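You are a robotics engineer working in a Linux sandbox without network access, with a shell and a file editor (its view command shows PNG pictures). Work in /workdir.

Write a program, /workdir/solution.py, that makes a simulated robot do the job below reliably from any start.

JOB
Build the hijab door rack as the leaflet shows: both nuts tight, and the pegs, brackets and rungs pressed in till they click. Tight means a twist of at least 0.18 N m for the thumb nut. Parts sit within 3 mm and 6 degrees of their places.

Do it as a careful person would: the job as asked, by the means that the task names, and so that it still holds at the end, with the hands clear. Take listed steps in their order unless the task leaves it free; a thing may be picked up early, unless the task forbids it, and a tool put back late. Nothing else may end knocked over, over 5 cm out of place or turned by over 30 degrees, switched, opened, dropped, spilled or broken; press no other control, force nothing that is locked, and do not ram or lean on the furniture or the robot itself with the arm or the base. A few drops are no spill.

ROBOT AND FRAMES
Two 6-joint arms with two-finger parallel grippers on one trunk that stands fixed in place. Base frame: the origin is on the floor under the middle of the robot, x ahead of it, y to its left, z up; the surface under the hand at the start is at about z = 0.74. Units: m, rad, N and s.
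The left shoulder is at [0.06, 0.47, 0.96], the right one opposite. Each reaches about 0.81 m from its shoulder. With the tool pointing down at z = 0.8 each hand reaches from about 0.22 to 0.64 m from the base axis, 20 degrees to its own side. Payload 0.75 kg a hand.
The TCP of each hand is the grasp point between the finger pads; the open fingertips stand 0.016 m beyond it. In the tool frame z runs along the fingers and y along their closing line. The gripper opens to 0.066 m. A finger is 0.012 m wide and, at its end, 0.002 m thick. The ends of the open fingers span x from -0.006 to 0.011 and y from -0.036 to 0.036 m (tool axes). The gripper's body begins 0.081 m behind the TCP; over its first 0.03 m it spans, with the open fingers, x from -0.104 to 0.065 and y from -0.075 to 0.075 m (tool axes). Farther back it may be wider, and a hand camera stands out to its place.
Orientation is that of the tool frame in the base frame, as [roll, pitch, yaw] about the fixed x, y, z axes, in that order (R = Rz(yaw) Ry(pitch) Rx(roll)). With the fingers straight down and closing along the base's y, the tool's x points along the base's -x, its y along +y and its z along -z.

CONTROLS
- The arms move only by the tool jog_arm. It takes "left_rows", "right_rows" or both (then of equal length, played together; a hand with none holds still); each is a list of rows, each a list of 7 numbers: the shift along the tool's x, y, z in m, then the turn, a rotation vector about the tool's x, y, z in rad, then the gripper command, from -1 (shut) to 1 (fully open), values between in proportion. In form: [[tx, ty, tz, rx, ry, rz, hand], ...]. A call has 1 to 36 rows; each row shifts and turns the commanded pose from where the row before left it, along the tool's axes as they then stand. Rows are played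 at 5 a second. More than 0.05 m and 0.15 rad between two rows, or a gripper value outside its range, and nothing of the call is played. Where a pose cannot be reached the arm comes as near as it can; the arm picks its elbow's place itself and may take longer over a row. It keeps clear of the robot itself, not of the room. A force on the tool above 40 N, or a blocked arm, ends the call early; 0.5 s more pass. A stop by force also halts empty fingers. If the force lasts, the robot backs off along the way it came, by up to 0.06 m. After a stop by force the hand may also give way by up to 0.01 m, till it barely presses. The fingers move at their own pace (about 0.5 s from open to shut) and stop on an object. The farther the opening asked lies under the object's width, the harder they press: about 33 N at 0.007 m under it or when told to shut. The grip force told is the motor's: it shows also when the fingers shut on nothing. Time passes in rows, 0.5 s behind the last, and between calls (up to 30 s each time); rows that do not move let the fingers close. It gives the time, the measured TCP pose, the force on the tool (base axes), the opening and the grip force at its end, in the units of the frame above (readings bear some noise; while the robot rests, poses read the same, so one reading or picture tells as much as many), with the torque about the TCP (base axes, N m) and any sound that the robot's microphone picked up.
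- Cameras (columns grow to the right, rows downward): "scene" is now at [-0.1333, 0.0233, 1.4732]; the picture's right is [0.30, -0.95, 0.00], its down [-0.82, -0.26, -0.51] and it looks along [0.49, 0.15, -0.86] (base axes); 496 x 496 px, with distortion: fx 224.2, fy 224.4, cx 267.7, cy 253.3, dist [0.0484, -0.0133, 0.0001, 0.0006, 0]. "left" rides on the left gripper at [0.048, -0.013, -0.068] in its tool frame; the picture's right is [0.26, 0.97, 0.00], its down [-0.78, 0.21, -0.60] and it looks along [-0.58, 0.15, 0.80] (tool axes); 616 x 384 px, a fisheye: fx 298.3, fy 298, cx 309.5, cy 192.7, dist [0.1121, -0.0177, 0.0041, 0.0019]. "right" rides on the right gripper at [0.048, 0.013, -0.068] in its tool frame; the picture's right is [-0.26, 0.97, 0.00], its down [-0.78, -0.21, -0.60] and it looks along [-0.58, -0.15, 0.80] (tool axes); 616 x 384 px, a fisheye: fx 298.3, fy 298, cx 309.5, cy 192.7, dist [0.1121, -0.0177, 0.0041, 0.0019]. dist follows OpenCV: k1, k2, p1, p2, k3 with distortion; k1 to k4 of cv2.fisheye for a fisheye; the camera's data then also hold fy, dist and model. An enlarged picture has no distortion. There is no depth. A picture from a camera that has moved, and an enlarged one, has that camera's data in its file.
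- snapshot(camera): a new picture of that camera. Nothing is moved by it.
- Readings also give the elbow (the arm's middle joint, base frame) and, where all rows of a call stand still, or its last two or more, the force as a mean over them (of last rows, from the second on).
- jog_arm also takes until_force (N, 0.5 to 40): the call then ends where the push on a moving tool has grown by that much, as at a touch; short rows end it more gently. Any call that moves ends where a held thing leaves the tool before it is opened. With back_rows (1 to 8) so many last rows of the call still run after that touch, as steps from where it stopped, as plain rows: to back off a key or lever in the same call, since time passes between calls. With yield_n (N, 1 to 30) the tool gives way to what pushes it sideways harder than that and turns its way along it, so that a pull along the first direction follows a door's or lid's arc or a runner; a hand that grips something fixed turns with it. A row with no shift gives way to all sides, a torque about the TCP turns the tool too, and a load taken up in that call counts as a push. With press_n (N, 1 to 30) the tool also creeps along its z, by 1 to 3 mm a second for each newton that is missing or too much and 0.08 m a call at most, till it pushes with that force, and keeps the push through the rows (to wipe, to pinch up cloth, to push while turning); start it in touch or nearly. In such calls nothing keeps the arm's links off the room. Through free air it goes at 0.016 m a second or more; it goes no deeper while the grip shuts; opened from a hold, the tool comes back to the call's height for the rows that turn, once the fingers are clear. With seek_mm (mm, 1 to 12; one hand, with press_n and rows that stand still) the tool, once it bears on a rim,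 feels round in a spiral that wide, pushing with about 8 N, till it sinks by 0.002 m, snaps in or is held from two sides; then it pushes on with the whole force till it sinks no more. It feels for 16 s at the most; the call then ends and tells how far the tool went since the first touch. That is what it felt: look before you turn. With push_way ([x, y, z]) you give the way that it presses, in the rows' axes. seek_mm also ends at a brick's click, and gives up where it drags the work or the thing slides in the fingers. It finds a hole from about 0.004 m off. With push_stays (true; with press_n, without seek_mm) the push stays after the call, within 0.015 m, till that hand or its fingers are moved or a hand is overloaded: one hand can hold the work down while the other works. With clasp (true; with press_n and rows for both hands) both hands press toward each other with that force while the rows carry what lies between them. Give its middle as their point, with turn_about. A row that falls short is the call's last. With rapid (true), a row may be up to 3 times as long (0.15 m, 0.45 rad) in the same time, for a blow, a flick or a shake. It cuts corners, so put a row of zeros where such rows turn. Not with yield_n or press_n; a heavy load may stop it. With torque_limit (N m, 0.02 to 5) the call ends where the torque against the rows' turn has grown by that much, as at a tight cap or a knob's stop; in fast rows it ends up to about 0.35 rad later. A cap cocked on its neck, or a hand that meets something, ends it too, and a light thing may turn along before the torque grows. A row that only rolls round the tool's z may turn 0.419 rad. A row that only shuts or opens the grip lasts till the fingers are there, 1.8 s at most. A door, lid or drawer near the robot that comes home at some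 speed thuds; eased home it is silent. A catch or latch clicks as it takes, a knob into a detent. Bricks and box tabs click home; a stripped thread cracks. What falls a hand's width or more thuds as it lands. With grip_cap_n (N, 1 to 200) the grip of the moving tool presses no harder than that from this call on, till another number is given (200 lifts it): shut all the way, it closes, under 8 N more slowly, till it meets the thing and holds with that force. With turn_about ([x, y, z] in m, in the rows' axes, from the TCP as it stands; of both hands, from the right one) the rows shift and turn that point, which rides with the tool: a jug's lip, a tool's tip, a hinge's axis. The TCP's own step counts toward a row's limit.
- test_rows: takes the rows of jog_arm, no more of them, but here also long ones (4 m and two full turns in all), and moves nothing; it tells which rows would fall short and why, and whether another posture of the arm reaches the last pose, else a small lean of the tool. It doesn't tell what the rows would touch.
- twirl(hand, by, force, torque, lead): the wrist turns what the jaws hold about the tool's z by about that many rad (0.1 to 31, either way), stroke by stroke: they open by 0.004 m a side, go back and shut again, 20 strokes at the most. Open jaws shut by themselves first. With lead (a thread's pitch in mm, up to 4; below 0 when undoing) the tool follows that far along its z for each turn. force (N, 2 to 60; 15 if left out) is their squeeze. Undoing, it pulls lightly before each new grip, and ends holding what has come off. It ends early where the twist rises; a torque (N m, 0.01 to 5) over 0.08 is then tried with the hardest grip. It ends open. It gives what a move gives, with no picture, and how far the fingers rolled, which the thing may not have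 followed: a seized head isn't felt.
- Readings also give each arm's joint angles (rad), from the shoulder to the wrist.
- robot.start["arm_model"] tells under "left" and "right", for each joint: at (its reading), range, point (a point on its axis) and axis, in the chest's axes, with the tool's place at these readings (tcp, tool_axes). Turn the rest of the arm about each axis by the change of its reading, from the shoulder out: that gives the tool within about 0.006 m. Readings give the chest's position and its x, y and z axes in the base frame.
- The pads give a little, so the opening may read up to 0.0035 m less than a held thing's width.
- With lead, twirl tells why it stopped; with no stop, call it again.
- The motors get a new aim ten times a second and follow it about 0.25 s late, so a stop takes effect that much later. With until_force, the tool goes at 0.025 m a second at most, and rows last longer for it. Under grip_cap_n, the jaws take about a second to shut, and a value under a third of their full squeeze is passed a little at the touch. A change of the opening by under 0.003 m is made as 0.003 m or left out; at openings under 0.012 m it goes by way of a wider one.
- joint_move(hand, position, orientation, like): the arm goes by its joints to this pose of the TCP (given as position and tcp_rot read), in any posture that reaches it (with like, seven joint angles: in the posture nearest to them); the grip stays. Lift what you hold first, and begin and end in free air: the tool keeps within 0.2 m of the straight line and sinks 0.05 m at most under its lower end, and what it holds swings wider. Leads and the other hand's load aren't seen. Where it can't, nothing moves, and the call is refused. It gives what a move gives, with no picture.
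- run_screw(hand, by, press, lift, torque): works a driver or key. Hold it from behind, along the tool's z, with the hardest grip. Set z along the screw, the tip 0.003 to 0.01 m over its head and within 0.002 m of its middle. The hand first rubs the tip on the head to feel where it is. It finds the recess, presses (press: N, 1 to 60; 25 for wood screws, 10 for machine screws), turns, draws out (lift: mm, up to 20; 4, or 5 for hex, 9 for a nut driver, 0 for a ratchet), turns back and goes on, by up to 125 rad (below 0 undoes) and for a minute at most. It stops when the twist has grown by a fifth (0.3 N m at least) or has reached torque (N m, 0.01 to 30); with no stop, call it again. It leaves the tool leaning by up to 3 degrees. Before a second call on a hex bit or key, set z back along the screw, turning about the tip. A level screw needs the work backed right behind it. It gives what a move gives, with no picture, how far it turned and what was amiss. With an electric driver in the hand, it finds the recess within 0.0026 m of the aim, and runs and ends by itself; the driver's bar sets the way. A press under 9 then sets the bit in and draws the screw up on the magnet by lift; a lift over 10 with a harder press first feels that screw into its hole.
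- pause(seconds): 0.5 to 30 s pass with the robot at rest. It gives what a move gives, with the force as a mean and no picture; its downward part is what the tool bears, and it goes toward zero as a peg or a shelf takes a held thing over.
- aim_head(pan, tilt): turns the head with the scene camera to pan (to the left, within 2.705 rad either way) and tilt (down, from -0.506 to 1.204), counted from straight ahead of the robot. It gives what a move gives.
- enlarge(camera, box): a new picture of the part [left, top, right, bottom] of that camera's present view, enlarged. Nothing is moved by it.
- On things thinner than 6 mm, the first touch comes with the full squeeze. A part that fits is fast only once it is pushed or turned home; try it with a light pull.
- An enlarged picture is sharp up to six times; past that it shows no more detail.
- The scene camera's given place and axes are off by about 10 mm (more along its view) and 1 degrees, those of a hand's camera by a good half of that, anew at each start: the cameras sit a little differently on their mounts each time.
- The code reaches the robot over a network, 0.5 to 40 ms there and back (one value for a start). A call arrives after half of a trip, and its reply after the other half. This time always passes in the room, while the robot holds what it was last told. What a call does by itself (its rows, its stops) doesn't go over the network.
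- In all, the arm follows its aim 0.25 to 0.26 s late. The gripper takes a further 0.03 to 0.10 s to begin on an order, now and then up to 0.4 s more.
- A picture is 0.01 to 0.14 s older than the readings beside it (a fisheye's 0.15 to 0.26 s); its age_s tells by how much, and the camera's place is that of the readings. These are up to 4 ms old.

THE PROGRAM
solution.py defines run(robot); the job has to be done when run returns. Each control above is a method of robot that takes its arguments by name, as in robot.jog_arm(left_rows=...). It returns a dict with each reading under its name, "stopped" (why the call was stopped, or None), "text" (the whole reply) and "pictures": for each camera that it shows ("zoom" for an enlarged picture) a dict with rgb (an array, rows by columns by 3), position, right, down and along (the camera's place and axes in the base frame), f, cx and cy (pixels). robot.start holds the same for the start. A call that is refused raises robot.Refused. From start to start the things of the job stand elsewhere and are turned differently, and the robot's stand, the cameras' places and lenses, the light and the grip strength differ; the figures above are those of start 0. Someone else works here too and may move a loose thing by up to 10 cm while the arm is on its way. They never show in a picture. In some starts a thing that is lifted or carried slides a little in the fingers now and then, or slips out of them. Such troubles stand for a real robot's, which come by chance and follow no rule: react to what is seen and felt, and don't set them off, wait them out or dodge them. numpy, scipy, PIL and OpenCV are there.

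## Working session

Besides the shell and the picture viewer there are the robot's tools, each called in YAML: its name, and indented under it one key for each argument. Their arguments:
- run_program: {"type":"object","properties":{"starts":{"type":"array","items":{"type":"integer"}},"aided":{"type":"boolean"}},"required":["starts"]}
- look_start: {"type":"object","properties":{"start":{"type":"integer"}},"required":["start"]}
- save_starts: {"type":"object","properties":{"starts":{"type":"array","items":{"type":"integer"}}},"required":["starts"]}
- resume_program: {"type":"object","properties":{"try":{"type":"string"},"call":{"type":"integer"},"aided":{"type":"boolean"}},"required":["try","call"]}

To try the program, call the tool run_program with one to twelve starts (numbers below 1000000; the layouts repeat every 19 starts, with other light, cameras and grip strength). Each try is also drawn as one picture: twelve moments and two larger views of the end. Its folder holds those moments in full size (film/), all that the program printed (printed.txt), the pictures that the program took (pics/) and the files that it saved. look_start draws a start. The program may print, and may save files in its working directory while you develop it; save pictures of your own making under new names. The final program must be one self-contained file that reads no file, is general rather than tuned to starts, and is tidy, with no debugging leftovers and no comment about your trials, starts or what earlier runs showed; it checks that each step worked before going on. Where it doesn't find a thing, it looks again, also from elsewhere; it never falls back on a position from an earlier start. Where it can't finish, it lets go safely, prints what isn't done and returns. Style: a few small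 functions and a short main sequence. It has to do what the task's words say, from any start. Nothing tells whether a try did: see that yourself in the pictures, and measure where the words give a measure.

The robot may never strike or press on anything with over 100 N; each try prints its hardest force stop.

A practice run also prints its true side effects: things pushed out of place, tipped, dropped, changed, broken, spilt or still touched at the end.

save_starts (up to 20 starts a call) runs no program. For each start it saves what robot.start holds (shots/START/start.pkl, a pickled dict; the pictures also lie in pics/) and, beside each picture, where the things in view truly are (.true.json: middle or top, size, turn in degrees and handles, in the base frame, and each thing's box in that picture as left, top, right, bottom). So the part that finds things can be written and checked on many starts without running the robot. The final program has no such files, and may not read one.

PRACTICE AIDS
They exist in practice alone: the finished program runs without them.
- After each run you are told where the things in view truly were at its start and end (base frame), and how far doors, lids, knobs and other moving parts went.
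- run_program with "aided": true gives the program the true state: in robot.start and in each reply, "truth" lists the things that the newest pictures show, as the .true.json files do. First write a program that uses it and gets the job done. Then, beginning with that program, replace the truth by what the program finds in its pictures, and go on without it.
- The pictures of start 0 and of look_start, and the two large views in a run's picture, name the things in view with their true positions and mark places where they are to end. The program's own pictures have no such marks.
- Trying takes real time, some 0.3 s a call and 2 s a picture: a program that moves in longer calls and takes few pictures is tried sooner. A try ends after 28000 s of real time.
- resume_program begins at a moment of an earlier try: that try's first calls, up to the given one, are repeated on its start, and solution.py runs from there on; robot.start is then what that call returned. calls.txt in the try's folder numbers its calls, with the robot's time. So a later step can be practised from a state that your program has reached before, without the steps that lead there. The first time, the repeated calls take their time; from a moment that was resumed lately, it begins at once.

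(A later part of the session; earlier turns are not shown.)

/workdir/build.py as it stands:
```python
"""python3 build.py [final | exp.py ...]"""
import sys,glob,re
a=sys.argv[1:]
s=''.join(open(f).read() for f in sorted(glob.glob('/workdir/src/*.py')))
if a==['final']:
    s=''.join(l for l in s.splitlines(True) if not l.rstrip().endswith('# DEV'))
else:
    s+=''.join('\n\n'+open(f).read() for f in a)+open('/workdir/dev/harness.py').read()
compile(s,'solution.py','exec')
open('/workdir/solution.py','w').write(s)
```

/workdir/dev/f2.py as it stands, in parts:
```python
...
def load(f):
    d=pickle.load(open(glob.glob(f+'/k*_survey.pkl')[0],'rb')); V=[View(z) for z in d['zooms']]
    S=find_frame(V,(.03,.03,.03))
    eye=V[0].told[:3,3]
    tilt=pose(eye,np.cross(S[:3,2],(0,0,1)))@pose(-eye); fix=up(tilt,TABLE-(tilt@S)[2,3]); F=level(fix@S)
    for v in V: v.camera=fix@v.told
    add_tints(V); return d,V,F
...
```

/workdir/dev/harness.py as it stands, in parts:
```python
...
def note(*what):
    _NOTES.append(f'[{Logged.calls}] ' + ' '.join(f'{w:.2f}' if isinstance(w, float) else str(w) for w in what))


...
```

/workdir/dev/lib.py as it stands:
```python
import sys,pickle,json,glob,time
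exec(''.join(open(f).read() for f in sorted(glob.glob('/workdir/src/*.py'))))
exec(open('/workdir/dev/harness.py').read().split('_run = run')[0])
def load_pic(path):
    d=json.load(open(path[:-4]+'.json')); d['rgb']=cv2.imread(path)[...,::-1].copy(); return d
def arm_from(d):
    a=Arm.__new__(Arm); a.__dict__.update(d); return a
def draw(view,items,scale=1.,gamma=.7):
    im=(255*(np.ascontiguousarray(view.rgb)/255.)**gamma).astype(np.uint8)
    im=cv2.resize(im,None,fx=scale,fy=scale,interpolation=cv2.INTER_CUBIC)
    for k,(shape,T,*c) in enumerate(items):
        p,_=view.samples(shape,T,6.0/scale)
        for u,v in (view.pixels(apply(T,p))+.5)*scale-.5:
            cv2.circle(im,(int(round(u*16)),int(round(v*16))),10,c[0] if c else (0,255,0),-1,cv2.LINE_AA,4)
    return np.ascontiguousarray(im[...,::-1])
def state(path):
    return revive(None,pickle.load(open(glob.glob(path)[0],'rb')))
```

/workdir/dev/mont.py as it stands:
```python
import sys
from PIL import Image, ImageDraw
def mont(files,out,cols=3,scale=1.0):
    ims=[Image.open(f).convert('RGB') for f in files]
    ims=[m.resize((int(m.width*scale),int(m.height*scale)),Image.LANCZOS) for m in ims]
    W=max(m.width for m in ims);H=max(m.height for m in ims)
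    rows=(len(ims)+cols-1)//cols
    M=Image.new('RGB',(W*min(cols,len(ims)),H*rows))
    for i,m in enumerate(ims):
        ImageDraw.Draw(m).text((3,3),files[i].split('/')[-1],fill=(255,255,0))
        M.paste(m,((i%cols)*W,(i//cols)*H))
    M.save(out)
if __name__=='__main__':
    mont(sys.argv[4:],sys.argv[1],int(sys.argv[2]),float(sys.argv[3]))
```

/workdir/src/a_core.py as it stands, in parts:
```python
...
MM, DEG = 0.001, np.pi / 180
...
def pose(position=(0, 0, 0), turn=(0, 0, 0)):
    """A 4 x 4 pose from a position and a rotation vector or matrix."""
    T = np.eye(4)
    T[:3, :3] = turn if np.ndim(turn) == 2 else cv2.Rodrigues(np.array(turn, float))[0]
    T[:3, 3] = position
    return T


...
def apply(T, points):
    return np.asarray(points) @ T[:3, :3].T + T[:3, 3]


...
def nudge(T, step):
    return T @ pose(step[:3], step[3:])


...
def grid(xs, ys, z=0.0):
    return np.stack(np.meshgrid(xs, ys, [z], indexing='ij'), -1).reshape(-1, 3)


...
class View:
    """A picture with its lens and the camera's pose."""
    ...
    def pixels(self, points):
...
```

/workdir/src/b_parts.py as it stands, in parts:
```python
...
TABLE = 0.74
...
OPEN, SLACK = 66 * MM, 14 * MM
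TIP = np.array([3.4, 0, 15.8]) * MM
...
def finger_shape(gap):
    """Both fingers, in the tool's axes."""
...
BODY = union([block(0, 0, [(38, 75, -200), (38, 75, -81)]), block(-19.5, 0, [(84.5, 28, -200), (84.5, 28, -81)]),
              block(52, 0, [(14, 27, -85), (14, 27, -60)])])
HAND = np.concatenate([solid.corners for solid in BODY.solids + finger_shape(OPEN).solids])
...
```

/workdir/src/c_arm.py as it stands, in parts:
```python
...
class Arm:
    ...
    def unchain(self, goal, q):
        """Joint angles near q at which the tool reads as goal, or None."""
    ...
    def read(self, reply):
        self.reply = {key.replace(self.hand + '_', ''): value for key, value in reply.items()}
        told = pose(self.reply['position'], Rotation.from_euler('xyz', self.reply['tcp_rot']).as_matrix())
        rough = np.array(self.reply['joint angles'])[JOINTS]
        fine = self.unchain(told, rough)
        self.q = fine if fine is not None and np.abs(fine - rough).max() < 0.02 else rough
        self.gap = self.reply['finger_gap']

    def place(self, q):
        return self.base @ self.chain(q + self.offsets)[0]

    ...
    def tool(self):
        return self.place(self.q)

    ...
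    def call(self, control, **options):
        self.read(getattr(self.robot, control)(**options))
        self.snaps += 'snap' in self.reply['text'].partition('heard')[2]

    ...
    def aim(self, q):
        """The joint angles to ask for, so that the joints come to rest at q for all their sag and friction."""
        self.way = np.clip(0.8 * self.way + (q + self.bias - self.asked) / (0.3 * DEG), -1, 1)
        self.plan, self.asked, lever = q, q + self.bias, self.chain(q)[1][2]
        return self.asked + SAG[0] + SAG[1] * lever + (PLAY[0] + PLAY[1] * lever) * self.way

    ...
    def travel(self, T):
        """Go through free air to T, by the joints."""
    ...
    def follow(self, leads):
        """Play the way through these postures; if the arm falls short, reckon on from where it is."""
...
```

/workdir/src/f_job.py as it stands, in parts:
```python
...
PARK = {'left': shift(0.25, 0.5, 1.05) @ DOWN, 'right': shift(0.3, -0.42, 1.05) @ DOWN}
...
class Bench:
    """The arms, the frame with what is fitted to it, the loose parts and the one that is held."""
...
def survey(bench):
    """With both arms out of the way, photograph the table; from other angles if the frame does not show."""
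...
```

```bash
cd /workdir && python3 - <<'EOF'
exec(open('/workdir/dev/lib.py').read())
L=pickle.load(open('/workdir/runs/042_start73/log.pkl','rb'))
a=state('/workdir/runs/042_start73/k*_state0.pkl').left
for n,name,args,r in L[34:62]+L[77:86]+L[131:145]:
    if 'left_position' in r:
        a.read(r); print(n,name,(apply(a.tool,TIP)/MM).round(1),r['left_contact_force'],r['left_finger_gap'],a.q[[1,2,4]])
EOF
ls runs/042_start73 | grep -E 'v0[01].*frame' | tr '\n' ' '; python3 dev/mont.py /tmp/m.png 2 0.8 runs/042_start73/v0037_frame.jpg runs/042_start73/v0131_frame.jpg
```

```text
35 jog_arm [634.5 233.  778.3] [-9.5, 3.7, 0.6] 0.066 [1.09 0.67 1.28]
36 pause [636.8 232.2 780.9] [-10.4, 3.4, 0.9] 0.066 [1.09 0.65 1.28]
38 jog_arm [640.3 230.5 760. ] [2.2, -2.5, 1.4] 0.066 [1.14 0.64 1.24]
39 jog_arm [636.4 230.6 753.5] [-10.1, 4.1, 1.5] 0.066 [1.15 0.63 1.25]
40 jog_arm [641.4 229.4 754.2] [1.1, 0.0, 1.3] 0.066 [1.15 0.62 1.24]
41 jog_arm [641.7 230.1 755.8] [-2.4, 1.6, 2.3] 0.066 [1.15 0.62 1.24]
42 jog_arm [637.8 231.9 751.7] [-13.4, 4.7, 3.0] 0.066 [1.15 0.63 1.25]
43 jog_arm [640.8 230.  751.1] [-14.3, 4.0, 3.5] 0.066 [1.15 0.64 1.23]
44 jog_arm [640.8 230.1 752.8] [-19.4, 6.5, 6.0] 0.066 [1.15 0.63 1.23]
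45 jog_arm [640.3 230.3 753.3] [-19.9, 6.6, 6.1] 0.066 [1.15 0.63 1.24]
46 jog_arm [642.9 229.3 755.3] [-11.7, 4.0, 5.9] 0.066 [1.15 0.62 1.24]
47 jog_arm [640.8 230.2 757.1] [-26.1, 8.4, 8.0] 0.066 [1.15 0.62 1.25]
48 jog_arm [641.  229.5 758.4] [-3.5, 1.8, 1.5] 0.066 [1.15 0.62 1.25]
49 jog_arm [638.  231.2 751.2] [2.5, -1.5, 1.2] 0.066 [1.15 0.63 1.24]
50 jog_arm [640.7 230.4 758.1] [-16.6, 5.8, 3.9] 0.066 [1.15 0.61 1.26]
51 jog_arm [640.7 230.6 753.7] [-1.8, -0.2, 2.1] 0.066 [1.15 0.62 1.24]
52 jog_arm [636.7 231.  746. ] [1.8, -0.7, 2.7] 0.066 [1.16 0.64 1.23]
53 jog_arm [638.4 230.8 757.7] [0.2, 0.0, 1.4] 0.066 [1.14 0.63 1.25]
54 jog_arm [637.4 231.2 752.8] [-10.7, 4.2, 1.9] 0.066 [1.15 0.63 1.25]
55 jog_arm [639.5 230.5 753.8] [-12.3, 4.8, 2.9] 0.066 [1.15 0.63 1.24]
56 jog_arm [642.4 229.5 757.2] [-16.9, 5.7, 4.0] 0.066 [1.15 0.62 1.24]
57 jog_arm [642.8 229.6 756.6] [-4.9, 1.1, 4.1] 0.066 [1.15 0.62 1.24]
58 jog_arm [636.6 231.9 748. ] [-15.6, 5.1, 3.6] 0.066 [1.15 0.64 1.24]
59 jog_arm [639.6 231.  748.4] [-7.0, 2.8, 3.3] 0.066 [1.16 0.63 1.23]
60 jog_arm [640.9 230.5 754.7] [-14.8, 4.5, 4.8] 0.0 [1.15 0.63 1.24]
61 pause [641.  230.5 754.8] [-14.0, 4.8, 5.6] 0.0 [1.15 0.62 1.24]
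62 jog_arm [628.9 235.1 787.9] [0.0, 0.2, -2.8] 0.0 [1.1  0.6  1.37]
78 jog_arm [638.  231.4 755.6] [-6.7, 3.1, 1.3] 0.0659 [1.14 0.63 1.25]
79 jog_arm [638.6 231.3 752. ] [-11.1, 3.9, 1.9] 0.0659 [1.15 0.63 1.24]
80 jog_arm [643.6 229.4 760.7] [-17.3, 6.0, 5.1] 0.0659 [1.15 0.61 1.25]
81 jog_arm [639.7 230.4 755.4] [-13.5, 4.3, 3.9] 0.0659 [1.15 0.62 1.25]
82 jog_arm [641.2 230.1 753.6] [-3.6, 1.0, 4.6] 0.0659 [1.15 0.63 1.24]
83 jog_arm [637.  231.  751.7] [-16.9, 6.5, 4.0] 0.0659 [1.15 0.64 1.25]
84 jog_arm [640.  230.1 747.9] [-7.3, 2.6, 3.0] 0.0659 [1.16 0.64 1.22]
85 jog_arm [643.2 229.1 754.3] [-22.5, 7.3, 5.4] 0.0659 [1.15 0.63 1.23]
86 jog_arm [644.3 228.5 758.5] [-24.9, 8.4, 7.2] 0.0 [1.15 0.62 1.23]
132 jog_arm [633.2 231.8 760.7] [0.7, 0.5, 2.1] 0.066 [1.08 0.74 1.19]
133 jog_arm [629.4 233.  753.6] [-7.6, 3.3, 1.9] 0.066 [1.09 0.75 1.18]
134 jog_arm [629.9 232.7 750.3] [-8.5, 2.1, 1.9] 0.066 [1.1  0.74 1.19]
135 jog_arm [633.7 232.  749. ] [-1.8, 0.4, 0.7] 0.066 [1.1  0.74 1.16]
136 jog_arm [631.8 233.  744.4] [-8.3, 2.0, 1.5] 0.066 [1.11 0.75 1.16]
137 jog_arm [632.  233.  744.3] [-0.5, -1.5, 1.2] 0.066 [1.11 0.74 1.16]
138 jog_arm [632.1 234.6 744.6] [-4.7, 1.7, 1.2] 0.0497 [1.11 0.74 1.17]
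139 jog_arm [507.3 255.8 744.5] [6.5, -0.7, -3.9] 0.0497 [0.68 1.62 0.71]
140 jog_arm [503.1 252.6 743.8] [5.3, -2.3, -2.8] 0.0657 [0.67 1.63 0.71]
141 jog_arm [503.8 253.2 793.7] [0.1, 0.6, -2.2] 0.0657 [0.57 1.61 0.83]
142 jog_arm [ 246.4  498.7 1034.2] [0.4, -1.0, -2.7] 0.0657 [-0.65  2.16  1.56]
143 aim_head [ 246.4  498.6 1034.8] [1.1, -0.4, -1.3] 0.0657 [-0.65  2.16  1.56]
v0037_frame.jpg v0077_frame.jpg v0103_frame.jpg v0131_frame.jpg v0185_frame.jpg v0197_frame.jpg 
```

View /tmp/m.png

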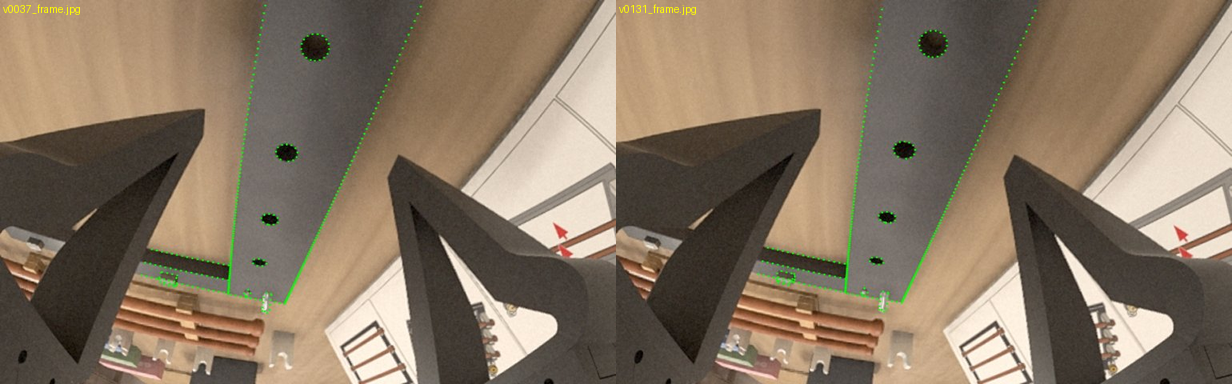

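```bash
cd /workdir && python3 - <<'EOF'
exec(open('/workdir/dev/lib.py').read())
np.set_printoptions(precision=3)
for d in sorted(glob.glob('/workdir/runs/042_start*'))+sorted(glob.glob('/workdir/runs/036_start*')):
    if not glob.glob(d+'/k*_state0.pkl'): continue
    L=pickle.load(open(d+'/log.pkl','rb')); b=state(d+'/k*_state0.pkl'); s=d[-11:]
    for a in (b.left,b.right):
        R=[r for n,name,args,r in L if a.hand+'_position' in r]
        q=np.array([r[a.hand+'_joint angles'][1] for r in R]); f=np.array([r[a.hand+'_contact_force'] for r in R])
        top=q>q.max()-.012
        s+=f'  {a.hand} max {q.max():.3f} off {a.offsets[1]:+.3f} true {q.max()+a.offsets[1]:.3f} n {top.sum():2d} F {np.linalg.norm(f[top],axis=1).max():4.1f}'
    print(s)
print(a.limits)
EOF
```

```text
042_start59  left max 1.049 off +0.005 true 1.054 n 16 F 10.3  right max 1.096 off -0.004 true 1.092 n  2 F 12.1
042_start60  left max 1.166 off -0.003 true 1.163 n 11 F 12.1  right max 1.096 off +0.005 true 1.101 n  4 F  6.5
042_start61  left max 1.101 off -0.007 true 1.094 n  4 F 10.0  right max 1.089 off -0.006 true 1.083 n  8 F 10.5
042_start62  left max 1.105 off -0.005 true 1.100 n  3 F  8.9  right max 1.051 off +0.000 true 1.051 n 10 F  8.6
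042_start63  left max 1.087 off -0.003 true 1.084 n  4 F  5.6  right max 1.096 off -0.003 true 1.093 n  4 F 12.1
042_start65  left max 1.115 off -0.000 true 1.115 n  5 F 11.0  right max 1.098 off -0.006 true 1.092 n  4 F 10.4
042_start70  left max 1.093 off +0.005 true 1.098 n  4 F  5.5  right max 1.052 off +0.000 true 1.052 n  5 F  9.2
042_start72  left max 1.070 off -0.001 true 1.069 n 39 F 10.2  right max 1.141 off -0.003 true 1.138 n  4 F  6.8
042_start73  left max 1.157 off -0.006 true 1.151 n 42 F 28.6  right max 1.168 off -0.006 true 1.162 n  2 F  6.2
042_start74  left max 1.061 off -0.002 true 1.059 n  5 F 10.3  right max 1.065 off +0.006 true 1.071 n  4 F 11.1
042_start75  left max 1.133 off -0.002 true 1.131 n  4 F  4.6  right max 1.162 off -0.001 true 1.161 n  4 F 10.6
036_start20  left max 1.091 off -0.000 true 1.091 n  5 F  2.9  right max 1.059 off +0.001 true 1.060 n  2 F  4.4
036_start22  left max 1.021 off +0.001 true 1.022 n  9 F  8.5  right max 0.974 off +0.009 true 0.983 n  2 F  9.3
036_start23  left max 1.133 off -0.008 true 1.125 n  5 F 10.1  right max 1.061 off +0.003 true 1.064 n  6 F  9.0
036_start25  left max 1.030 off -0.003 true 1.027 n 94 F 12.8  right max 1.096 off -0.001 true 1.095 n 10 F  9.9
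036_start26  left max 1.042 off +0.007 true 1.049 n  5 F 10.8  right max 1.114 off -0.002 true 1.112 n  5 F  7.2
036_start27  left max 1.166 off -0.001 true 1.165 n  2 F 11.3  right max 1.098 off +0.000 true 1.098 n  4 F 10.3
036_start30  left max 1.194 off -0.007 true 1.187 n  4 F  7.8  right max 1.091 off +0.002 true 1.093 n  4 F 11.8
036_start32  left max 1.033 off +0.002 true 1.035 n  4 F  6.5  right max 1.019 off +0.002 true 1.021 n 30 F 10.6
036_start34  left max 1.072 off -0.002 true 1.070 n  3 F 12.2  right max 0.744 off -0.003 true 0.741 n  2 F  7.3
036_start35  left max 1.079 off -0.007 true 1.072 n  3 F  9.4  right max 0.988 off -0.009 true 0.979 n  2 F  4.3
036_start36  left max 0.977 off +0.000 true 0.977 n  5 F  8.3  right max 0.993 off +0.007 true 1.000 n  3 F 11.4
036_start37  left max 1.047 off -0.002 true 1.045 n  4 F 11.1  right max 1.028 off +0.001 true 1.029 n  2 F 11.1
[[-3.054 -1.815  0.035 -3.054 -1.833 -3.054]
 [ 3.054  1.222  3.107  3.054  2.199  3.054]]
```

```bash
cd /workdir && python3 - <<'EOF'
exec(open('/workdir/dev/lib.py').read())
np.set_printoptions(precision=3)
L=pickle.load(open('/workdir/runs/042_start73/log.pkl','rb'))
a=state('/workdir/runs/042_start73/k*_state0.pkl').left
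for n in (42,44,45,47,60,61,85,86):
    r=L[n-1][3]; a.read(r); F=np.array(r['left_contact_force']); t=np.array(r['left_ft_torque'])
    p=np.cross(F,t)/(F@F); print(n,F,t,'line through',p,'tool',a.tool[:3,:3].T@p, 'maxx',apply(a.tool,HAND)[:,0].max())
EOF
ls runs/042_start73/film | head -20; python3 dev/mont.py /tmp/m.png 2 1 runs/042_start73/film/$(ls runs/042_start73/film | head -1) runs/042_start73/v0009_stock0.jpg 2>&1 | tail -1
```

```text
42 [-13.4   4.7   3. ] [-0.05 -0.02  0.01] line through [ 0.001 -0.     0.002] tool [-0.     0.001 -0.002] maxx 0.7181809341837525
44 [-19.4   6.5   6. ] [-0.02 -0.05  0.03] line through [0.001 0.001 0.002] tool [ 0.001  0.001 -0.003] maxx 0.7183472905693589
45 [-19.9   6.6   6.1] [ 0.06 -0.06  0.05] line through [0.001 0.003 0.002] tool [ 0.003  0.001 -0.002] maxx 0.7182559263696318
47 [-26.1   8.4   8. ] [-0.05 -0.02  0.02] line through [0.    0.    0.001] tool [-0.     0.    -0.001] maxx 0.7190549891542531
60 [-14.8   4.5   4.8] [-0.07  0.03 -0.03] line through [-0.001 -0.003 -0.   ] tool [-0.003 -0.001  0.001] maxx 0.7186544591538269
61 [-14.    4.8   5.6] [-0.04  0.02  0.01] line through [-0. -0. -0.] tool [-0. -0.  0.] maxx 0.718757290587955
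85 [-22.5   7.3   5.4] [-0.04 -0.03  0.09] line through [0.001 0.003 0.002] tool [ 0.003  0.001 -0.002] maxx 0.7194411504230817
86 [-24.9   8.4   7.2] [ 0.03 -0.02  0.01] line through [0.    0.001 0.   ] tool [ 0.001  0.    -0.   ] maxx 0.7205581286639322
00_0s.png
01_63s.png
02_106s.png
03_187s.png
04_277s.png
05_436s.png
06_644s.png
07_768s.png
08_949s.png
09_1220s.png
10_1504s.png
11_1753s.png
```

View /workdir/runs/042_start73/film.png

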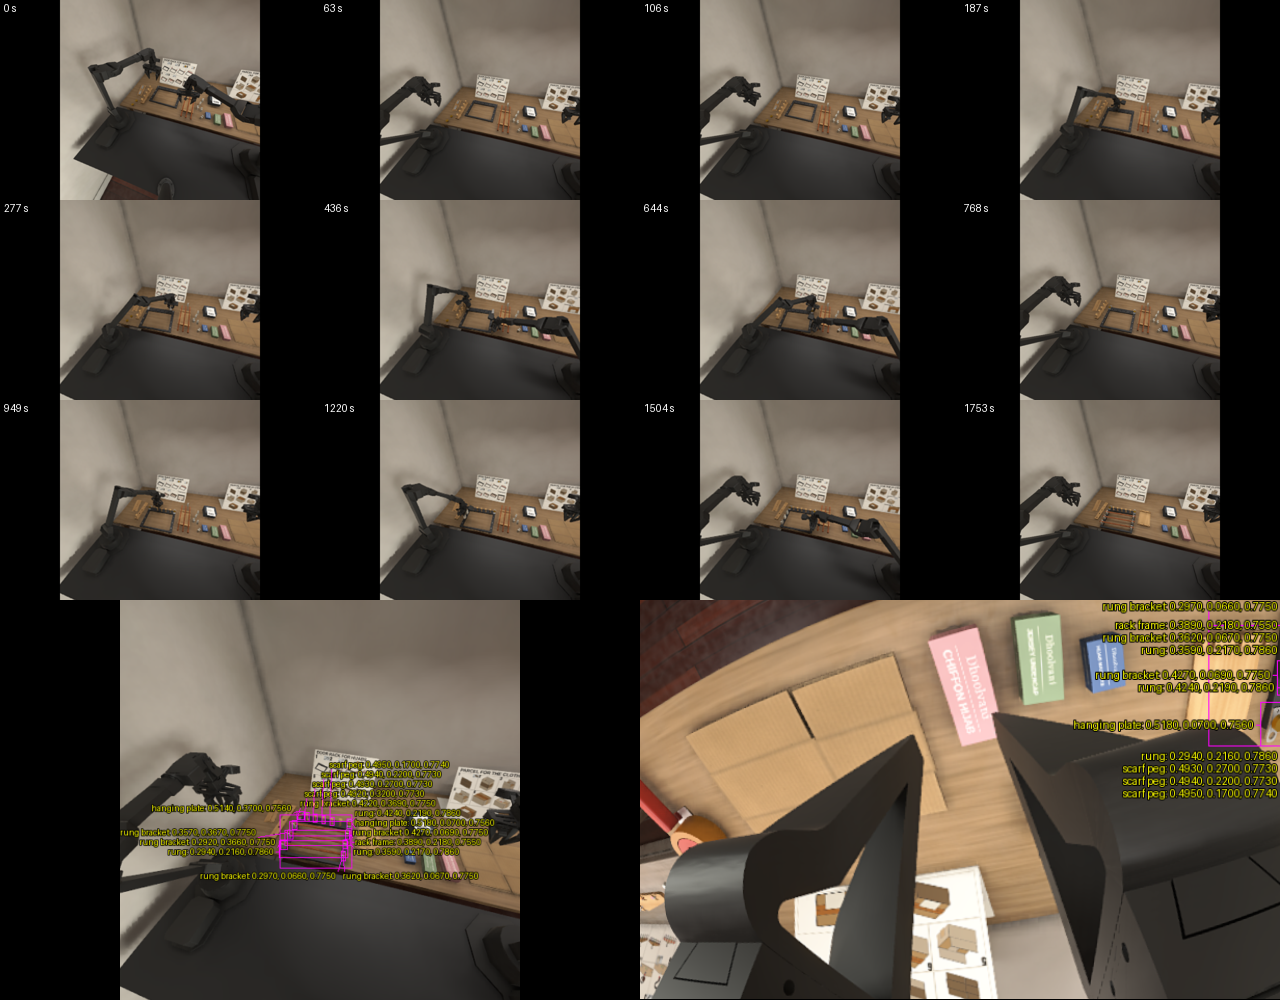

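```bash
cd /workdir && cat > dev/cmdq.py <<'EOF'
exec(open('/workdir/dev/lib.py').read())
np.set_printoptions(precision=2)
d,h,lo,hi=sys.argv[1],sys.argv[2],int(sys.argv[3]),int(sys.argv[4])
L=pickle.load(open(d+'/log.pkl','rb')); a=getattr(state(d+'/k*_state0.pkl'),h)
for n,name,args,r in L[:hi]:
    if name=='joint_move' and args['hand']==h: C=pose(args['position'],Rotation.from_euler('xyz',args['orientation']).as_matrix())
    if name=='jog_arm' and h+'_rows' in args:
        for row in args[h+'_rows']: C=nudge(C,np.array(row[:6]))
    if n>=lo and h+'_position' in r:
        a.read(r); q=a.unchain(C,a.q)
        print(n,name[:3],len(args.get(h+'_rows',[])),'%.1f'%r['time_s'],(apply(a.tool,TIP)/MM).round(1),'q',a.q[1:3]/DEG,'cmd-q',(q-a.q)/DEG if q is not None else None,r[h+'_contact_force'])
EOF
python3 dev/cmdq.py runs/042_start73 left 35 53
```

```text
35 jog 32 73.0 [634.5 233.  778.3] q [62.39 38.14] cmd-q [ 0.17 -0.86 -0.85  0.37 -0.29 -0.44] [-9.5, 3.7, 0.6]
36 pau 0 74.0 [636.8 232.2 780.9] q [62.53 37.38] cmd-q [ 0.2  -1.   -0.09  0.3  -0.47 -0.38] [-10.4, 3.4, 0.9]
38 jog 2 75.2 [640.3 230.5 760. ] q [65.06 36.4 ] cmd-q [ 0.01 -0.1  -1.12  0.47  0.5  -0.3 ] [2.2, -2.5, 1.4]
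39 jog 1 75.9 [636.4 230.6 753.5] q [65.79 36.2 ] cmd-q [ 0.01 -0.59 -0.74  0.12 -0.19 -0.13] [-10.1, 4.1, 1.5]
40 jog 1 76.6 [641.4 229.4 754.2] q [66.02 35.63] cmd-q [ 0.02 -0.51 -0.32 -0.11 -0.05 -0.25] [1.1, 0.0, 1.3]
41 jog 1 77.4 [641.7 230.1 755.8] q [65.96 35.42] cmd-q [ 0.01 -0.21  0.08 -0.08 -0.09 -0.21] [-2.4, 1.6, 2.3]
42 jog 1 78.3 [637.8 231.9 751.7] q [65.97 36.16] cmd-q [ 0.01  0.03 -0.5   0.07 -0.03 -0.19] [-13.4, 4.7, 3.0]
43 jog 1 79.3 [640.8 230.  751.1] q [65.94 36.39] cmd-q [-0.02  0.39 -0.94  0.1   0.38 -0.03] [-14.3, 4.0, 3.5]
44 jog 1 80.0 [640.8 230.1 752.8] q [65.92 36.09] cmd-q [-0.    0.67 -0.6   0.04  0.02 -0.09] [-19.4, 6.5, 6.0]
45 jog 1 80.8 [640.3 230.3 753.3] q [65.88 36.08] cmd-q [-0.04  1.   -0.6   0.11 -0.11 -0.19] [-19.9, 6.6, 6.1]
46 jog 1 81.5 [642.9 229.3 755.3] q [65.97 35.53] cmd-q [ 0.01  1.2  -0.12 -0.06 -0.07 -0.11] [-11.7, 4.0, 5.9]
47 jog 1 82.3 [640.8 230.2 757.1] q [65.78 35.54] cmd-q [-0.01  1.67 -0.13  0.03 -0.46 -0.09] [-26.1, 8.4, 8.0]
48 jog 4 83.6 [641.  229.5 758.4] q [65.81 35.24] cmd-q [-0.02 -0.86  0.04  0.01  0.   -0.  ] [-3.5, 1.8, 1.5]
49 jog 1 84.4 [638.  231.2 751.2] q [66.   36.22] cmd-q [-0.03 -0.81 -0.69 -0.    0.64 -0.15] [2.5, -1.5, 1.2]
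50 jog 1 85.1 [640.7 230.4 758.1] q [65.85 35.18] cmd-q [-0.01 -0.38  0.29  0.07 -0.65 -0.27] [-16.6, 5.8, 3.9]
51 jog 1 85.9 [640.7 230.6 753.7] q [66.   35.75] cmd-q [ 0.   -0.27 -0.17  0.11  0.19 -0.35] [-1.8, -0.2, 2.1]
52 jog 1 86.6 [636.7 231.  746. ] q [66.24 36.77] cmd-q [-0.01 -0.23 -1.13 -0.01  0.66  0.22] [1.8, -0.7, 2.7]
53 jog 3 87.9 [638.4 230.8 757.7] q [65.32 36.34] cmd-q [ 0.02 -0.37 -1.05 -0.02  0.14  0.26] [0.2, 0.0, 1.4]
```

```bash
cd /workdir && python3 - <<'EOF'
import pickle,numpy as np,glob
np.set_printoptions(precision=1,suppress=True,linewidth=200)
for d,h in(('036_start30','left'),('042_start60','left'),('042_start73','right'),('042_start75','right'),('036_start27','left')):
    L=pickle.load(open(f'/workdir/runs/{d}/log.pkl','rb'))
    R=[(r[h+'_joint angles'][1],n,r) for n,name,args,r in L if h+'_position' in r]
    q,n,r=max(R,key=lambda x:x[0]); print(d,h,n,np.degrees(r[h+'_joint angles']),r[h+'_position'],r[h+'_elbow'])
L=pickle.load(open('/workdir/runs/042_start73/log.pkl','rb')); print(np.degrees(L[46][3]['left_joint angles'])); print(L[46][3]['text'][:700])
EOF
```

```text
036_start30 left 39 [ 20.4  68.4   0.   32.7   8.4  74.6 -71.7] [0.6227, 0.2309, 0.76] [0.3421, 0.365, 1.0148]
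042_start60 left 495 [ 45.2  66.8   0.   32.1   1.7  80.  134.2] [0.478, 0.0405, 0.777] [0.2711, 0.2578, 1.0229]
042_start73 right 851 [ 38.6  66.9   0.   39.3 -24.5  37.8  40.6] [0.6453, -0.0685, 0.7884] [0.294, -0.2829, 1.0231]
042_start75 right 815 [ 33.6  66.6   0.   41.8  16.2  26.7 -21.6] [0.6509, -0.0475, 0.7926] [0.3091, -0.305, 1.0249]
036_start27 left 1149 [ 65.8  66.8   0.   38.2 -23.6  66.1  71. ] [0.3824, -0.0694, 0.7637] [0.1831, 0.197, 1.0241]
[ 19.3  65.8   0.   35.5   9.1  71.6 -71.2]
time_s: 82.3
left_position: [0.6328, 0.2373, 0.7741]
left_tcp_rot: [3.077, 0.189, 1.597]
left_contact_force: [-26.1, 8.4, 8.0]
left_ft_torque: [-0.05, -0.02, 0.02]
left_finger_gap: 0.066
left_grip_force: 0.0
left_joint angles: [0.337, 1.148, 0.0, 0.62, 0.159, 1.25, -1.243]
left_elbow: [0.341, 0.371, 1.029]
right_position: [0.2988, -0.4215, 1.0493]
right_tcp_rot: [3.14, 0.003, -3.14]
right_contact_force: [-0.5, 0.2, -0.4]
right_ft_torque: [-0.03, 0.0, -0.01]
right_finger_gap: 0.066
right_grip_force: 0.1
right_joint angles: [0.199, -0.382, 0.0, 1.991, 0.002, 1.531, 0.197]
right_elbow: [0.0041, -0.4809, 1.261]
left joints allow a turn about the tool's z of: [1.745, -4.189]
chest position: [0.00
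```

```bash
cd /workdir && python3 - <<'EOF'
exec(open('/workdir/dev/lib.py').read())
d='/workdir/runs/042_start73'
b=state(d+'/k*_state0.pkl'); a=b.left; L=pickle.load(open(d+'/log.pkl','rb'))
v=View(pickle.load(open(sorted(glob.glob(d+'/k*survey.pkl'))[0],'rb'))['zooms'][0]); v.camera=list(b.levellings.values())[0]@v.told
a.read(L[46][3]); T=a.tool
im=draw(v,[(BODY,T,(255,0,0)),(finger_shape(OPEN),T,(0,255,0))],1.5)
for x in (.68,.70,.72,.74):
    for u,w in v.pixels(grid([x],np.arange(0,.45,.01),TABLE))*1.5: cv2.circle(im,(int(u),int(w)),1,(255,0,0),-1)
cv2.imwrite('/tmp/m.png',im[:im.shape[0]*2//3]); print(im.shape)
EOF
```

```text
(744, 744, 3)
```

View /tmp/m.png

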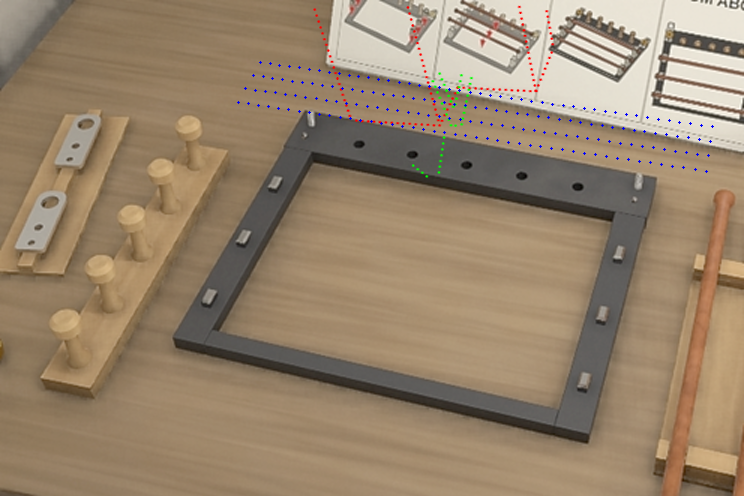

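```bash
cd /workdir && cat > dev/e43.py <<'EOF'


def run(robot):
    bench = Bench(robot)
    for arm, turn in ((bench.left, 0.33), (bench.right, 0.2)):
        print(arm.hand, arm.limits[:, 1])
        other = bench.right if arm is bench.left else bench.left
        other.travel(PARK[other.hand])
        q = np.array([turn, 0.9, 0.45, 0.15, 0.9, -1.2 if arm is bench.left else 0.3])
        arm.travel(arm.place(q))
        for a in np.arange(63, 69.6, 1):
            q = q.copy()
            q[1], q[2] = a * DEG, 0.42
            arm.follow([arm.aim(q)])
            first = arm.q[1:3] / DEG
            arm.call('pause', seconds=1)
            print(a, first, arm.q[1:3] / DEG, round(arm.tool[2, 3], 3), arm.reply['contact_force'])
        arm.travel(PARK[arm.hand])
EOF
python3 build.py dev/e43.py
```

```text
(no output)
```

run_program:
  starts: [73]

```text
start 73: the program ran to its end; ended at 12 s after 9 calls; force stops 1, the hardest at 40 N; side effects: none; picture: runs/043_start73/film.png
truly, at the start (base frame, m): rack frame middle [0.519, 0.223, 0.755], turned -92.0 degrees; hanging plate middle [0.477, 0.545, 0.755], turned -80.0 degrees; hanging plate middle [0.573, 0.562, 0.755], turned -80.0 degrees; rung bracket middle [0.338, -0.19, 0.761], turned -127.0 degrees; rung bracket middle [0.427, -0.183, 0.761], turned -92.0 degrees; rung bracket middle [0.442, -0.144, 0.761], turned -80.0 degrees; rung bracket middle [0.502, -0.167, 0.761], turned -104.0 degrees; rung bracket middle [0.664, -0.073, 0.761], turned -94.0 degrees; rung bracket middle [0.559, -0.192, 0.761], turned -94.0 degrees; rung middle [0.464, -0.001, 0.759], turned -2.0 degrees; rung middle [0.462, -0.049, 0.759], turned -2.0 degrees; rung middle [0.461, -0.097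, 0.759], turned -2.0 degrees; scarf peg middle [0.355, 0.449, 0.773], turned 90.0 degrees; scarf peg middle [0.409, 0.449, 0.773], turned 90.0 degrees; scarf peg middle [0.463, 0.449, 0.773], turned 90.0 degrees; scarf peg middle [0.517, 0.449, 0.773], turned 90.0 degrees
truly, at the end (base frame, m): rack frame middle [0.519, 0.223, 0.755], turned -92.0 degrees; hanging plate middle [0.477, 0.545, 0.755], turned -80.0 degrees; hanging plate middle [0.573, 0.562, 0.755], turned -80.0 degrees; rung bracket middle [0.338, -0.19, 0.761], turned -127.0 degrees; rung bracket middle [0.427, -0.183, 0.761], turned -92.0 degrees; rung bracket middle [0.442, -0.144, 0.761], turned -80.0 degrees; rung bracket middle [0.502, -0.167, 0.761], turned -104.0 degrees; rung bracket middle [0.664, -0.073, 0.761], turned -94.0 degrees; rung bracket middle [0.559, -0.192, 0.761], turned -94.0 degrees; rung middle [0.464, -0.001, 0.759], turned -2.0 degrees; rung middle [0.462, -0.049, 0.759], turned -2.0 degrees; rung middle [0.461, -0.097, 0.759], turned -2.0 degrees; scarf peg middle [0.355, 0.449, 0.773], turned 90.0 degrees; scarf peg middle [0.409, 0.449, 0.773], turned 90.0 degrees; scarf peg middle [0.463, 0.449, 0.773], turned 90.0 degrees; scarf peg middle [0.517, 0.449, 0.773], turned 90.0 degrees
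left [-1.82  1.22]
63.0 [60.43 23.54] [60.4  23.36] 0.948 [-26.6, 8.0, 2.7]
64.0 [61.65 23.73] [60.85 25.39] 0.93 [-22.3, 7.1, 2.6]
65.0 [61.71 24.24] [61.69 24.37] 0.926 [-15.9, 4.9, 5.0]
t 40 N (the readings are from after the stop); the commanded pose is now the measured one
```

```bash
cd /workdir && python3 - <<'EOF'
import pickle,numpy as np
L=pickle.load(open('/workdir/runs/043_start73/log.pkl','rb'))
for n,name,a,r in L[1:]: print(n,name,r['left_position'],r['left_tcp_rot'],r['left_ft_torque'],r['left_contact_force'],r['stopped'])
EOF
ls runs/043_start73/film; python3 dev/mont.py /tmp/m.png 2 1.2 $(ls runs/043_start73/film/*.png | sed -n '9p;12p')
```

```text
2 joint_move [0.7337, 0.2142, 1.0466] [2.307, 0.433, 1.454] [0.02, -0.05, 0.07] [-8.8, 2.5, -2.1] None
3 jog_arm [0.7407, 0.2131, 0.9458] [2.451, 0.398, 1.512] [0.01, 0.06, 0.02] [-27.3, 8.5, 3.7] None
4 pause [0.7417, 0.2127, 0.9482] [2.442, 0.4, 1.51] [0.02, 0.09, 0.04] [-26.6, 8.0, 2.7] None
5 jog_arm [0.7432, 0.2126, 0.932] [2.452, 0.396, 1.515] [0.0, -0.02, 0.03] [-11.5, 3.7, 3.7] None
6 pause [0.741, 0.2132, 0.9303] [2.462, 0.395, 1.518] [0.02, -0.08, -0.02] [-22.3, 7.1, 2.6] None
7 jog_arm [0.7414, 0.2131, 0.9267] [2.468, 0.393, 1.52] [0.03, 0.12, 0.03] [-15.4, 5.2, 5.3] None
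8 pause [0.7416, 0.2131, 0.9264] [2.467, 0.394, 1.52] [0.0, 0.07, 0.03] [-15.9, 4.9, 5.0] None
9 jog_arm [0.7399, 0.213, 0.9456] [2.457, 0.396, 1.515] [0.02, 0.08, 0.0] [-7.9, 2.6, -0.8] stopped in row 1 (left hand): the force on the tool passed its limit at 40 N (the readings are from after the stop); the commanded pose is now the measured one
00_0s.png
01_0s.png
02_5s.png
03_5s.png
04_5s.png
05_5s.png
06_11s.png
07_11s.png
08_11s.png
09_11s.png
10_12s.png
11_12s.png
```

View /tmp/m.png

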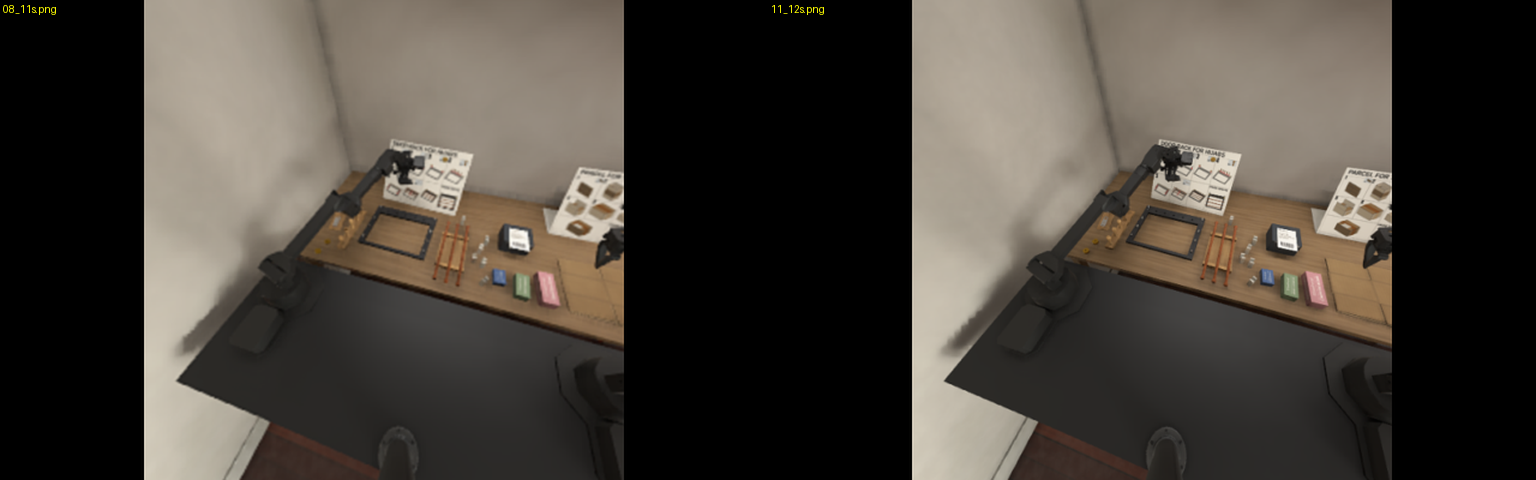

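```bash
cd /workdir && cat > dev/e43.py <<'EOF'


def run(robot):
    bench = Bench(robot)
    arm = bench.left
    bench.right.travel(PARK['right'])
    q = np.array([0.337, 0.95, 0.62, 0.1, 2.1, -1.2])
    arm.travel(arm.place(q))
    for a in np.arange(63, 68.6, 1):
        q = q.copy()
        q[1] = a * DEG
        arm.follow([arm.aim(q)])
        first = arm.q[1:3] / DEG
        arm.call('pause', seconds=1)
        note(a, first, arm.q[1:3] / DEG, arm.tool[:3, 3] / MM, arm.reply['contact_force'])
EOF
python3 build.py dev/e43.py; python3 - <<'EOF'
exec(open('/workdir/dev/lib.py').read())
a=state('/workdir/runs/042_start73/k*_state0.pkl').left
for q1 in (.95,68*DEG):
    H=apply(a.place(np.array([0.337,q1,.62,.1,2.1,-1.2])),HAND); print(H.min(0),H.max(0))
EOF
```

```text
[0.48 0.16 0.89] [0.7  0.35 1.13]
[0.46 0.16 0.78] [0.7  0.35 1.01]
```

run_program:
  starts: [73]

```text
start 73: the program ran to its end; ended at 17 s after 13 calls; force stops 1, the hardest at 40 N; side effects: none; picture: runs/044_start73/film.png
truly, at the start (base frame, m): rack frame middle [0.519, 0.223, 0.755], turned -92.0 degrees; hanging plate middle [0.477, 0.545, 0.755], turned -80.0 degrees; hanging plate middle [0.573, 0.562, 0.755], turned -80.0 degrees; rung bracket middle [0.338, -0.19, 0.761], turned -127.0 degrees; rung bracket middle [0.427, -0.183, 0.761], turned -92.0 degrees; rung bracket middle [0.442, -0.144, 0.761], turned -80.0 degrees; rung bracket middle [0.502, -0.167, 0.761], turned -104.0 degrees; rung bracket middle [0.664, -0.073, 0.761], turned -94.0 degrees; rung bracket middle [0.559, -0.192, 0.761], turned -94.0 degrees; rung middle [0.464, -0.001, 0.759], turned -2.0 degrees; rung middle [0.462, -0.049, 0.759], turned -2.0 degrees; rung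 middle [0.461, -0.097, 0.759], turned -2.0 degrees; scarf peg middle [0.355, 0.449, 0.773], turned 90.0 degrees; scarf peg middle [0.409, 0.449, 0.773], turned 90.0 degrees; scarf peg middle [0.463, 0.449, 0.773], turned 90.0 degrees; scarf peg middle [0.517, 0.449, 0.773], turned 90.0 degrees
truly, at the end (base frame, m): rack frame middle [0.519, 0.223, 0.755], turned -92.0 degrees; hanging plate middle [0.477, 0.545, 0.755], turned -80.0 degrees; hanging plate middle [0.573, 0.562, 0.755], turned -80.0 degrees; rung bracket middle [0.338, -0.19, 0.761], turned -127.0 degrees; rung bracket middle [0.427, -0.183, 0.761], turned -92.0 degrees; rung bracket middle [0.442, -0.144, 0.761], turned -80.0 degrees; rung bracket middle [0.502, -0.167, 0.761], turned -104.0 degrees; rung bracket middle [0.664, -0.073, 0.761], turned -94.0 degrees; rung bracket middle [0.559, -0.192, 0.761], turned -94.0 degrees; rung middle [0.464, -0.001, 0.759], turned -2.0 degrees; rung middle [0.462, -0.049, 0.759], turned -2.0 degrees; rung middle [0.461, -0.097, 0.759], turned -2.0 degrees; scarf peg middle [0.355, 0.449, 0.773], turned 90.0 degrees; scarf peg middle [0.409, 0.449, 0.773], turned 90.0 degrees; scarf peg middle [0.463, 0.449, 0.773], turned 90.0 degrees; scarf peg middle [0.517, 0.449, 0.773], turned 90.0 degrees
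t 40 N (the readings are from after the stop); the commanded pose is now the measured one
```

```bash
cd /workdir && head -8 runs/044_start73/notes.txt | cut -c1-200; python3 - <<'EOF'
exec(open('/workdir/dev/lib.py').read())
np.set_printoptions(precision=3)
for d in sorted(glob.glob('/workdir/runs/042_start*'))+sorted(glob.glob('/workdir/runs/036_start*')):
    if not glob.glob(d+'/k*_state0.pkl'): continue
    L=pickle.load(open(d+'/log.pkl','rb')); s=d[-11:]
    for h in('left','right'):
        R=[r for n,name,args,r in L if h+'_position' in r]
        q=np.array([r[h+'_joint angles'] for r in R]); f=np.array([r[h+'_contact_force'] for r in R])
        far=q[:,3]<.75; s+=f' | {h} n {far.sum():3d}'
        if far.any(): s+=f' elbow {np.degrees(q[:,3].min()):.0f} Fh max {np.hypot(*f[far,:2].T).max():4.1f} 90% {np.percentile(np.hypot(*f[far,:2].T),90):4.1f}'
    print(s)
EOF
```

```text
[4] 63.00 [63.45 34.54] [64.06 33.68] [506.1 294.1 834.2] [-21.5, 6.3, -4.7]
[6] 64.00 [64.58 35.18] [64.73 34.95] [498.7 296.7 826. ] [-1.1, -0.6, -3.2]
[8] 65.00 [64.95 35.27] [65.04 35.22] [497.5 297.3 822.4] [-5.2, 1.7, -2.2]
[10] 66.00 [65.53 34.71] [65.52 34.49] [500.3 297.7 819.8] [-27.5, 9.3, -1.5]
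[12] 67.00 [65.73 34.43] [65.8  34.39] [499.4 297.9 818.2] [-18.0, 5.3, 0.5]
[13]   >> jog_arm stopped in row 1 (left hand): the force on the tool passed its limit at 40 N (the readings are from after the stop); the commanded pose is now the measured one []
[13] Traceback (most recent call last):
  File "solution.py", line 1742, in run
042_start59 | left n   3 elbow 42 Fh max 10.2 90% 10.0 | right n  28 elbow 31 Fh max 12.7 90% 12.2
042_start60 | left n  26 elbow 30 Fh max 12.0 90% 10.2 | right n  11 elbow 33 Fh max 12.3 90% 10.9
042_start61 | left n   0 | right n  27 elbow 36 Fh max 10.8 90% 10.4
042_start62 | left n   1 elbow 42 Fh max  0.7 90%  0.7 | right n  11 elbow 33 Fh max 11.3 90% 10.9
042_start63 | left n   0 | right n  18 elbow 35 Fh max 12.0 90% 11.7
042_start65 | left n   8 elbow 41 Fh max 11.1 90% 10.5 | right n  15 elbow 36 Fh max 10.5 90%  9.9
042_start70 | left n   0 | right n  19 elbow 33 Fh max 11.5 90% 10.9
042_start72 | left n  14 elbow 40 Fh max 10.7 90%  9.0 | right n  13 elbow 41 Fh max  8.2 90%  7.6
042_start73 | left n  66 elbow 34 Fh max 27.4 90% 23.7 | right n  23 elbow 31 Fh max 12.6 90% 11.2
042_start74 | left n   0 | right n   7 elbow 28 Fh max 11.1 90% 11.1
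042_start75 | left n  10 elbow 39 Fh max 11.4 90% 10.4 | right n  23 elbow 32 Fh max 13.0 90% 12.2
036_start20 | left n   2 elbow 39 Fh max 11.0 90% 10.9 | right n   7 elbow 34 Fh max 10.2 90%  8.2
036_start22 | left n   0 | right n   4 elbow 40 Fh max 11.3 90% 11.1
036_start23 | left n  26 elbow 40 Fh max 10.1 90%  9.3 | right n  10 elbow 37 Fh max 11.7 90% 11.7
036_start25 | left n   0 | right n  13 elbow 37 Fh max 11.9 90% 11.7
036_start26 | left n   0 | right n  10 elbow 38 Fh max 11.8 90% 11.8
036_start27 | left n  22 elbow 36 Fh max 12.9 90% 11.3 | right n  20 elbow 31 Fh max 11.0 90%  9.9
036_start30 | left n  23 elbow 32 Fh max 11.6 90% 11.3 | right n  12 elbow 35 Fh max 12.6 90% 11.9
036_start32 | left n   0 | right n  11 elbow 35 Fh max 12.8 90% 11.8
036_start34 | left n   0 | right n   0
036_start35 | left n   0 | right n  13 elbow 36 Fh max 10.7 90%  9.8
036_start36 | left n   0 | right n   7 elbow 37 Fh max 12.9 90% 12.0
036_start37 | left n   1 elbow 42 Fh max  0.5 90%  0.5 | right n  11 elbow 33 Fh max 11.1 90% 11.0
```

```bash
cd /workdir && cat > dev/e43.py <<'EOF'


def run(robot):
    bench = Bench(robot)
    bench.right.travel(PARK['right'])
    for arm, turn in ((bench.left, 0.7), (bench.left, 0.337), (bench.right, 0.2)):
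        q = np.array([turn, 0.95, 0.62, 0.1, 2.1, -1.2 if arm is bench.left else 0])
        arm.travel(arm.place(q))
        out = []
        for a in np.arange(59, 67.6, 2):
            q = q.copy()
            q[1] = a * DEG
            arm.follow([arm.aim(q)])
            for _ in range(2):
                arm.call('pause', seconds=1)
                out.append('%.1f/%.1f/%.0f' % (*(arm.q[1:3] / DEG), np.hypot(*arm.reply['contact_force'][:2])))
        note(arm.hand, turn, *out)
        q[1] = 0.9
        arm.follow([arm.aim(q)])
        arm.travel(PARK[arm.hand])
EOF
python3 build.py dev/e43.py
```

```text
(no output)
```

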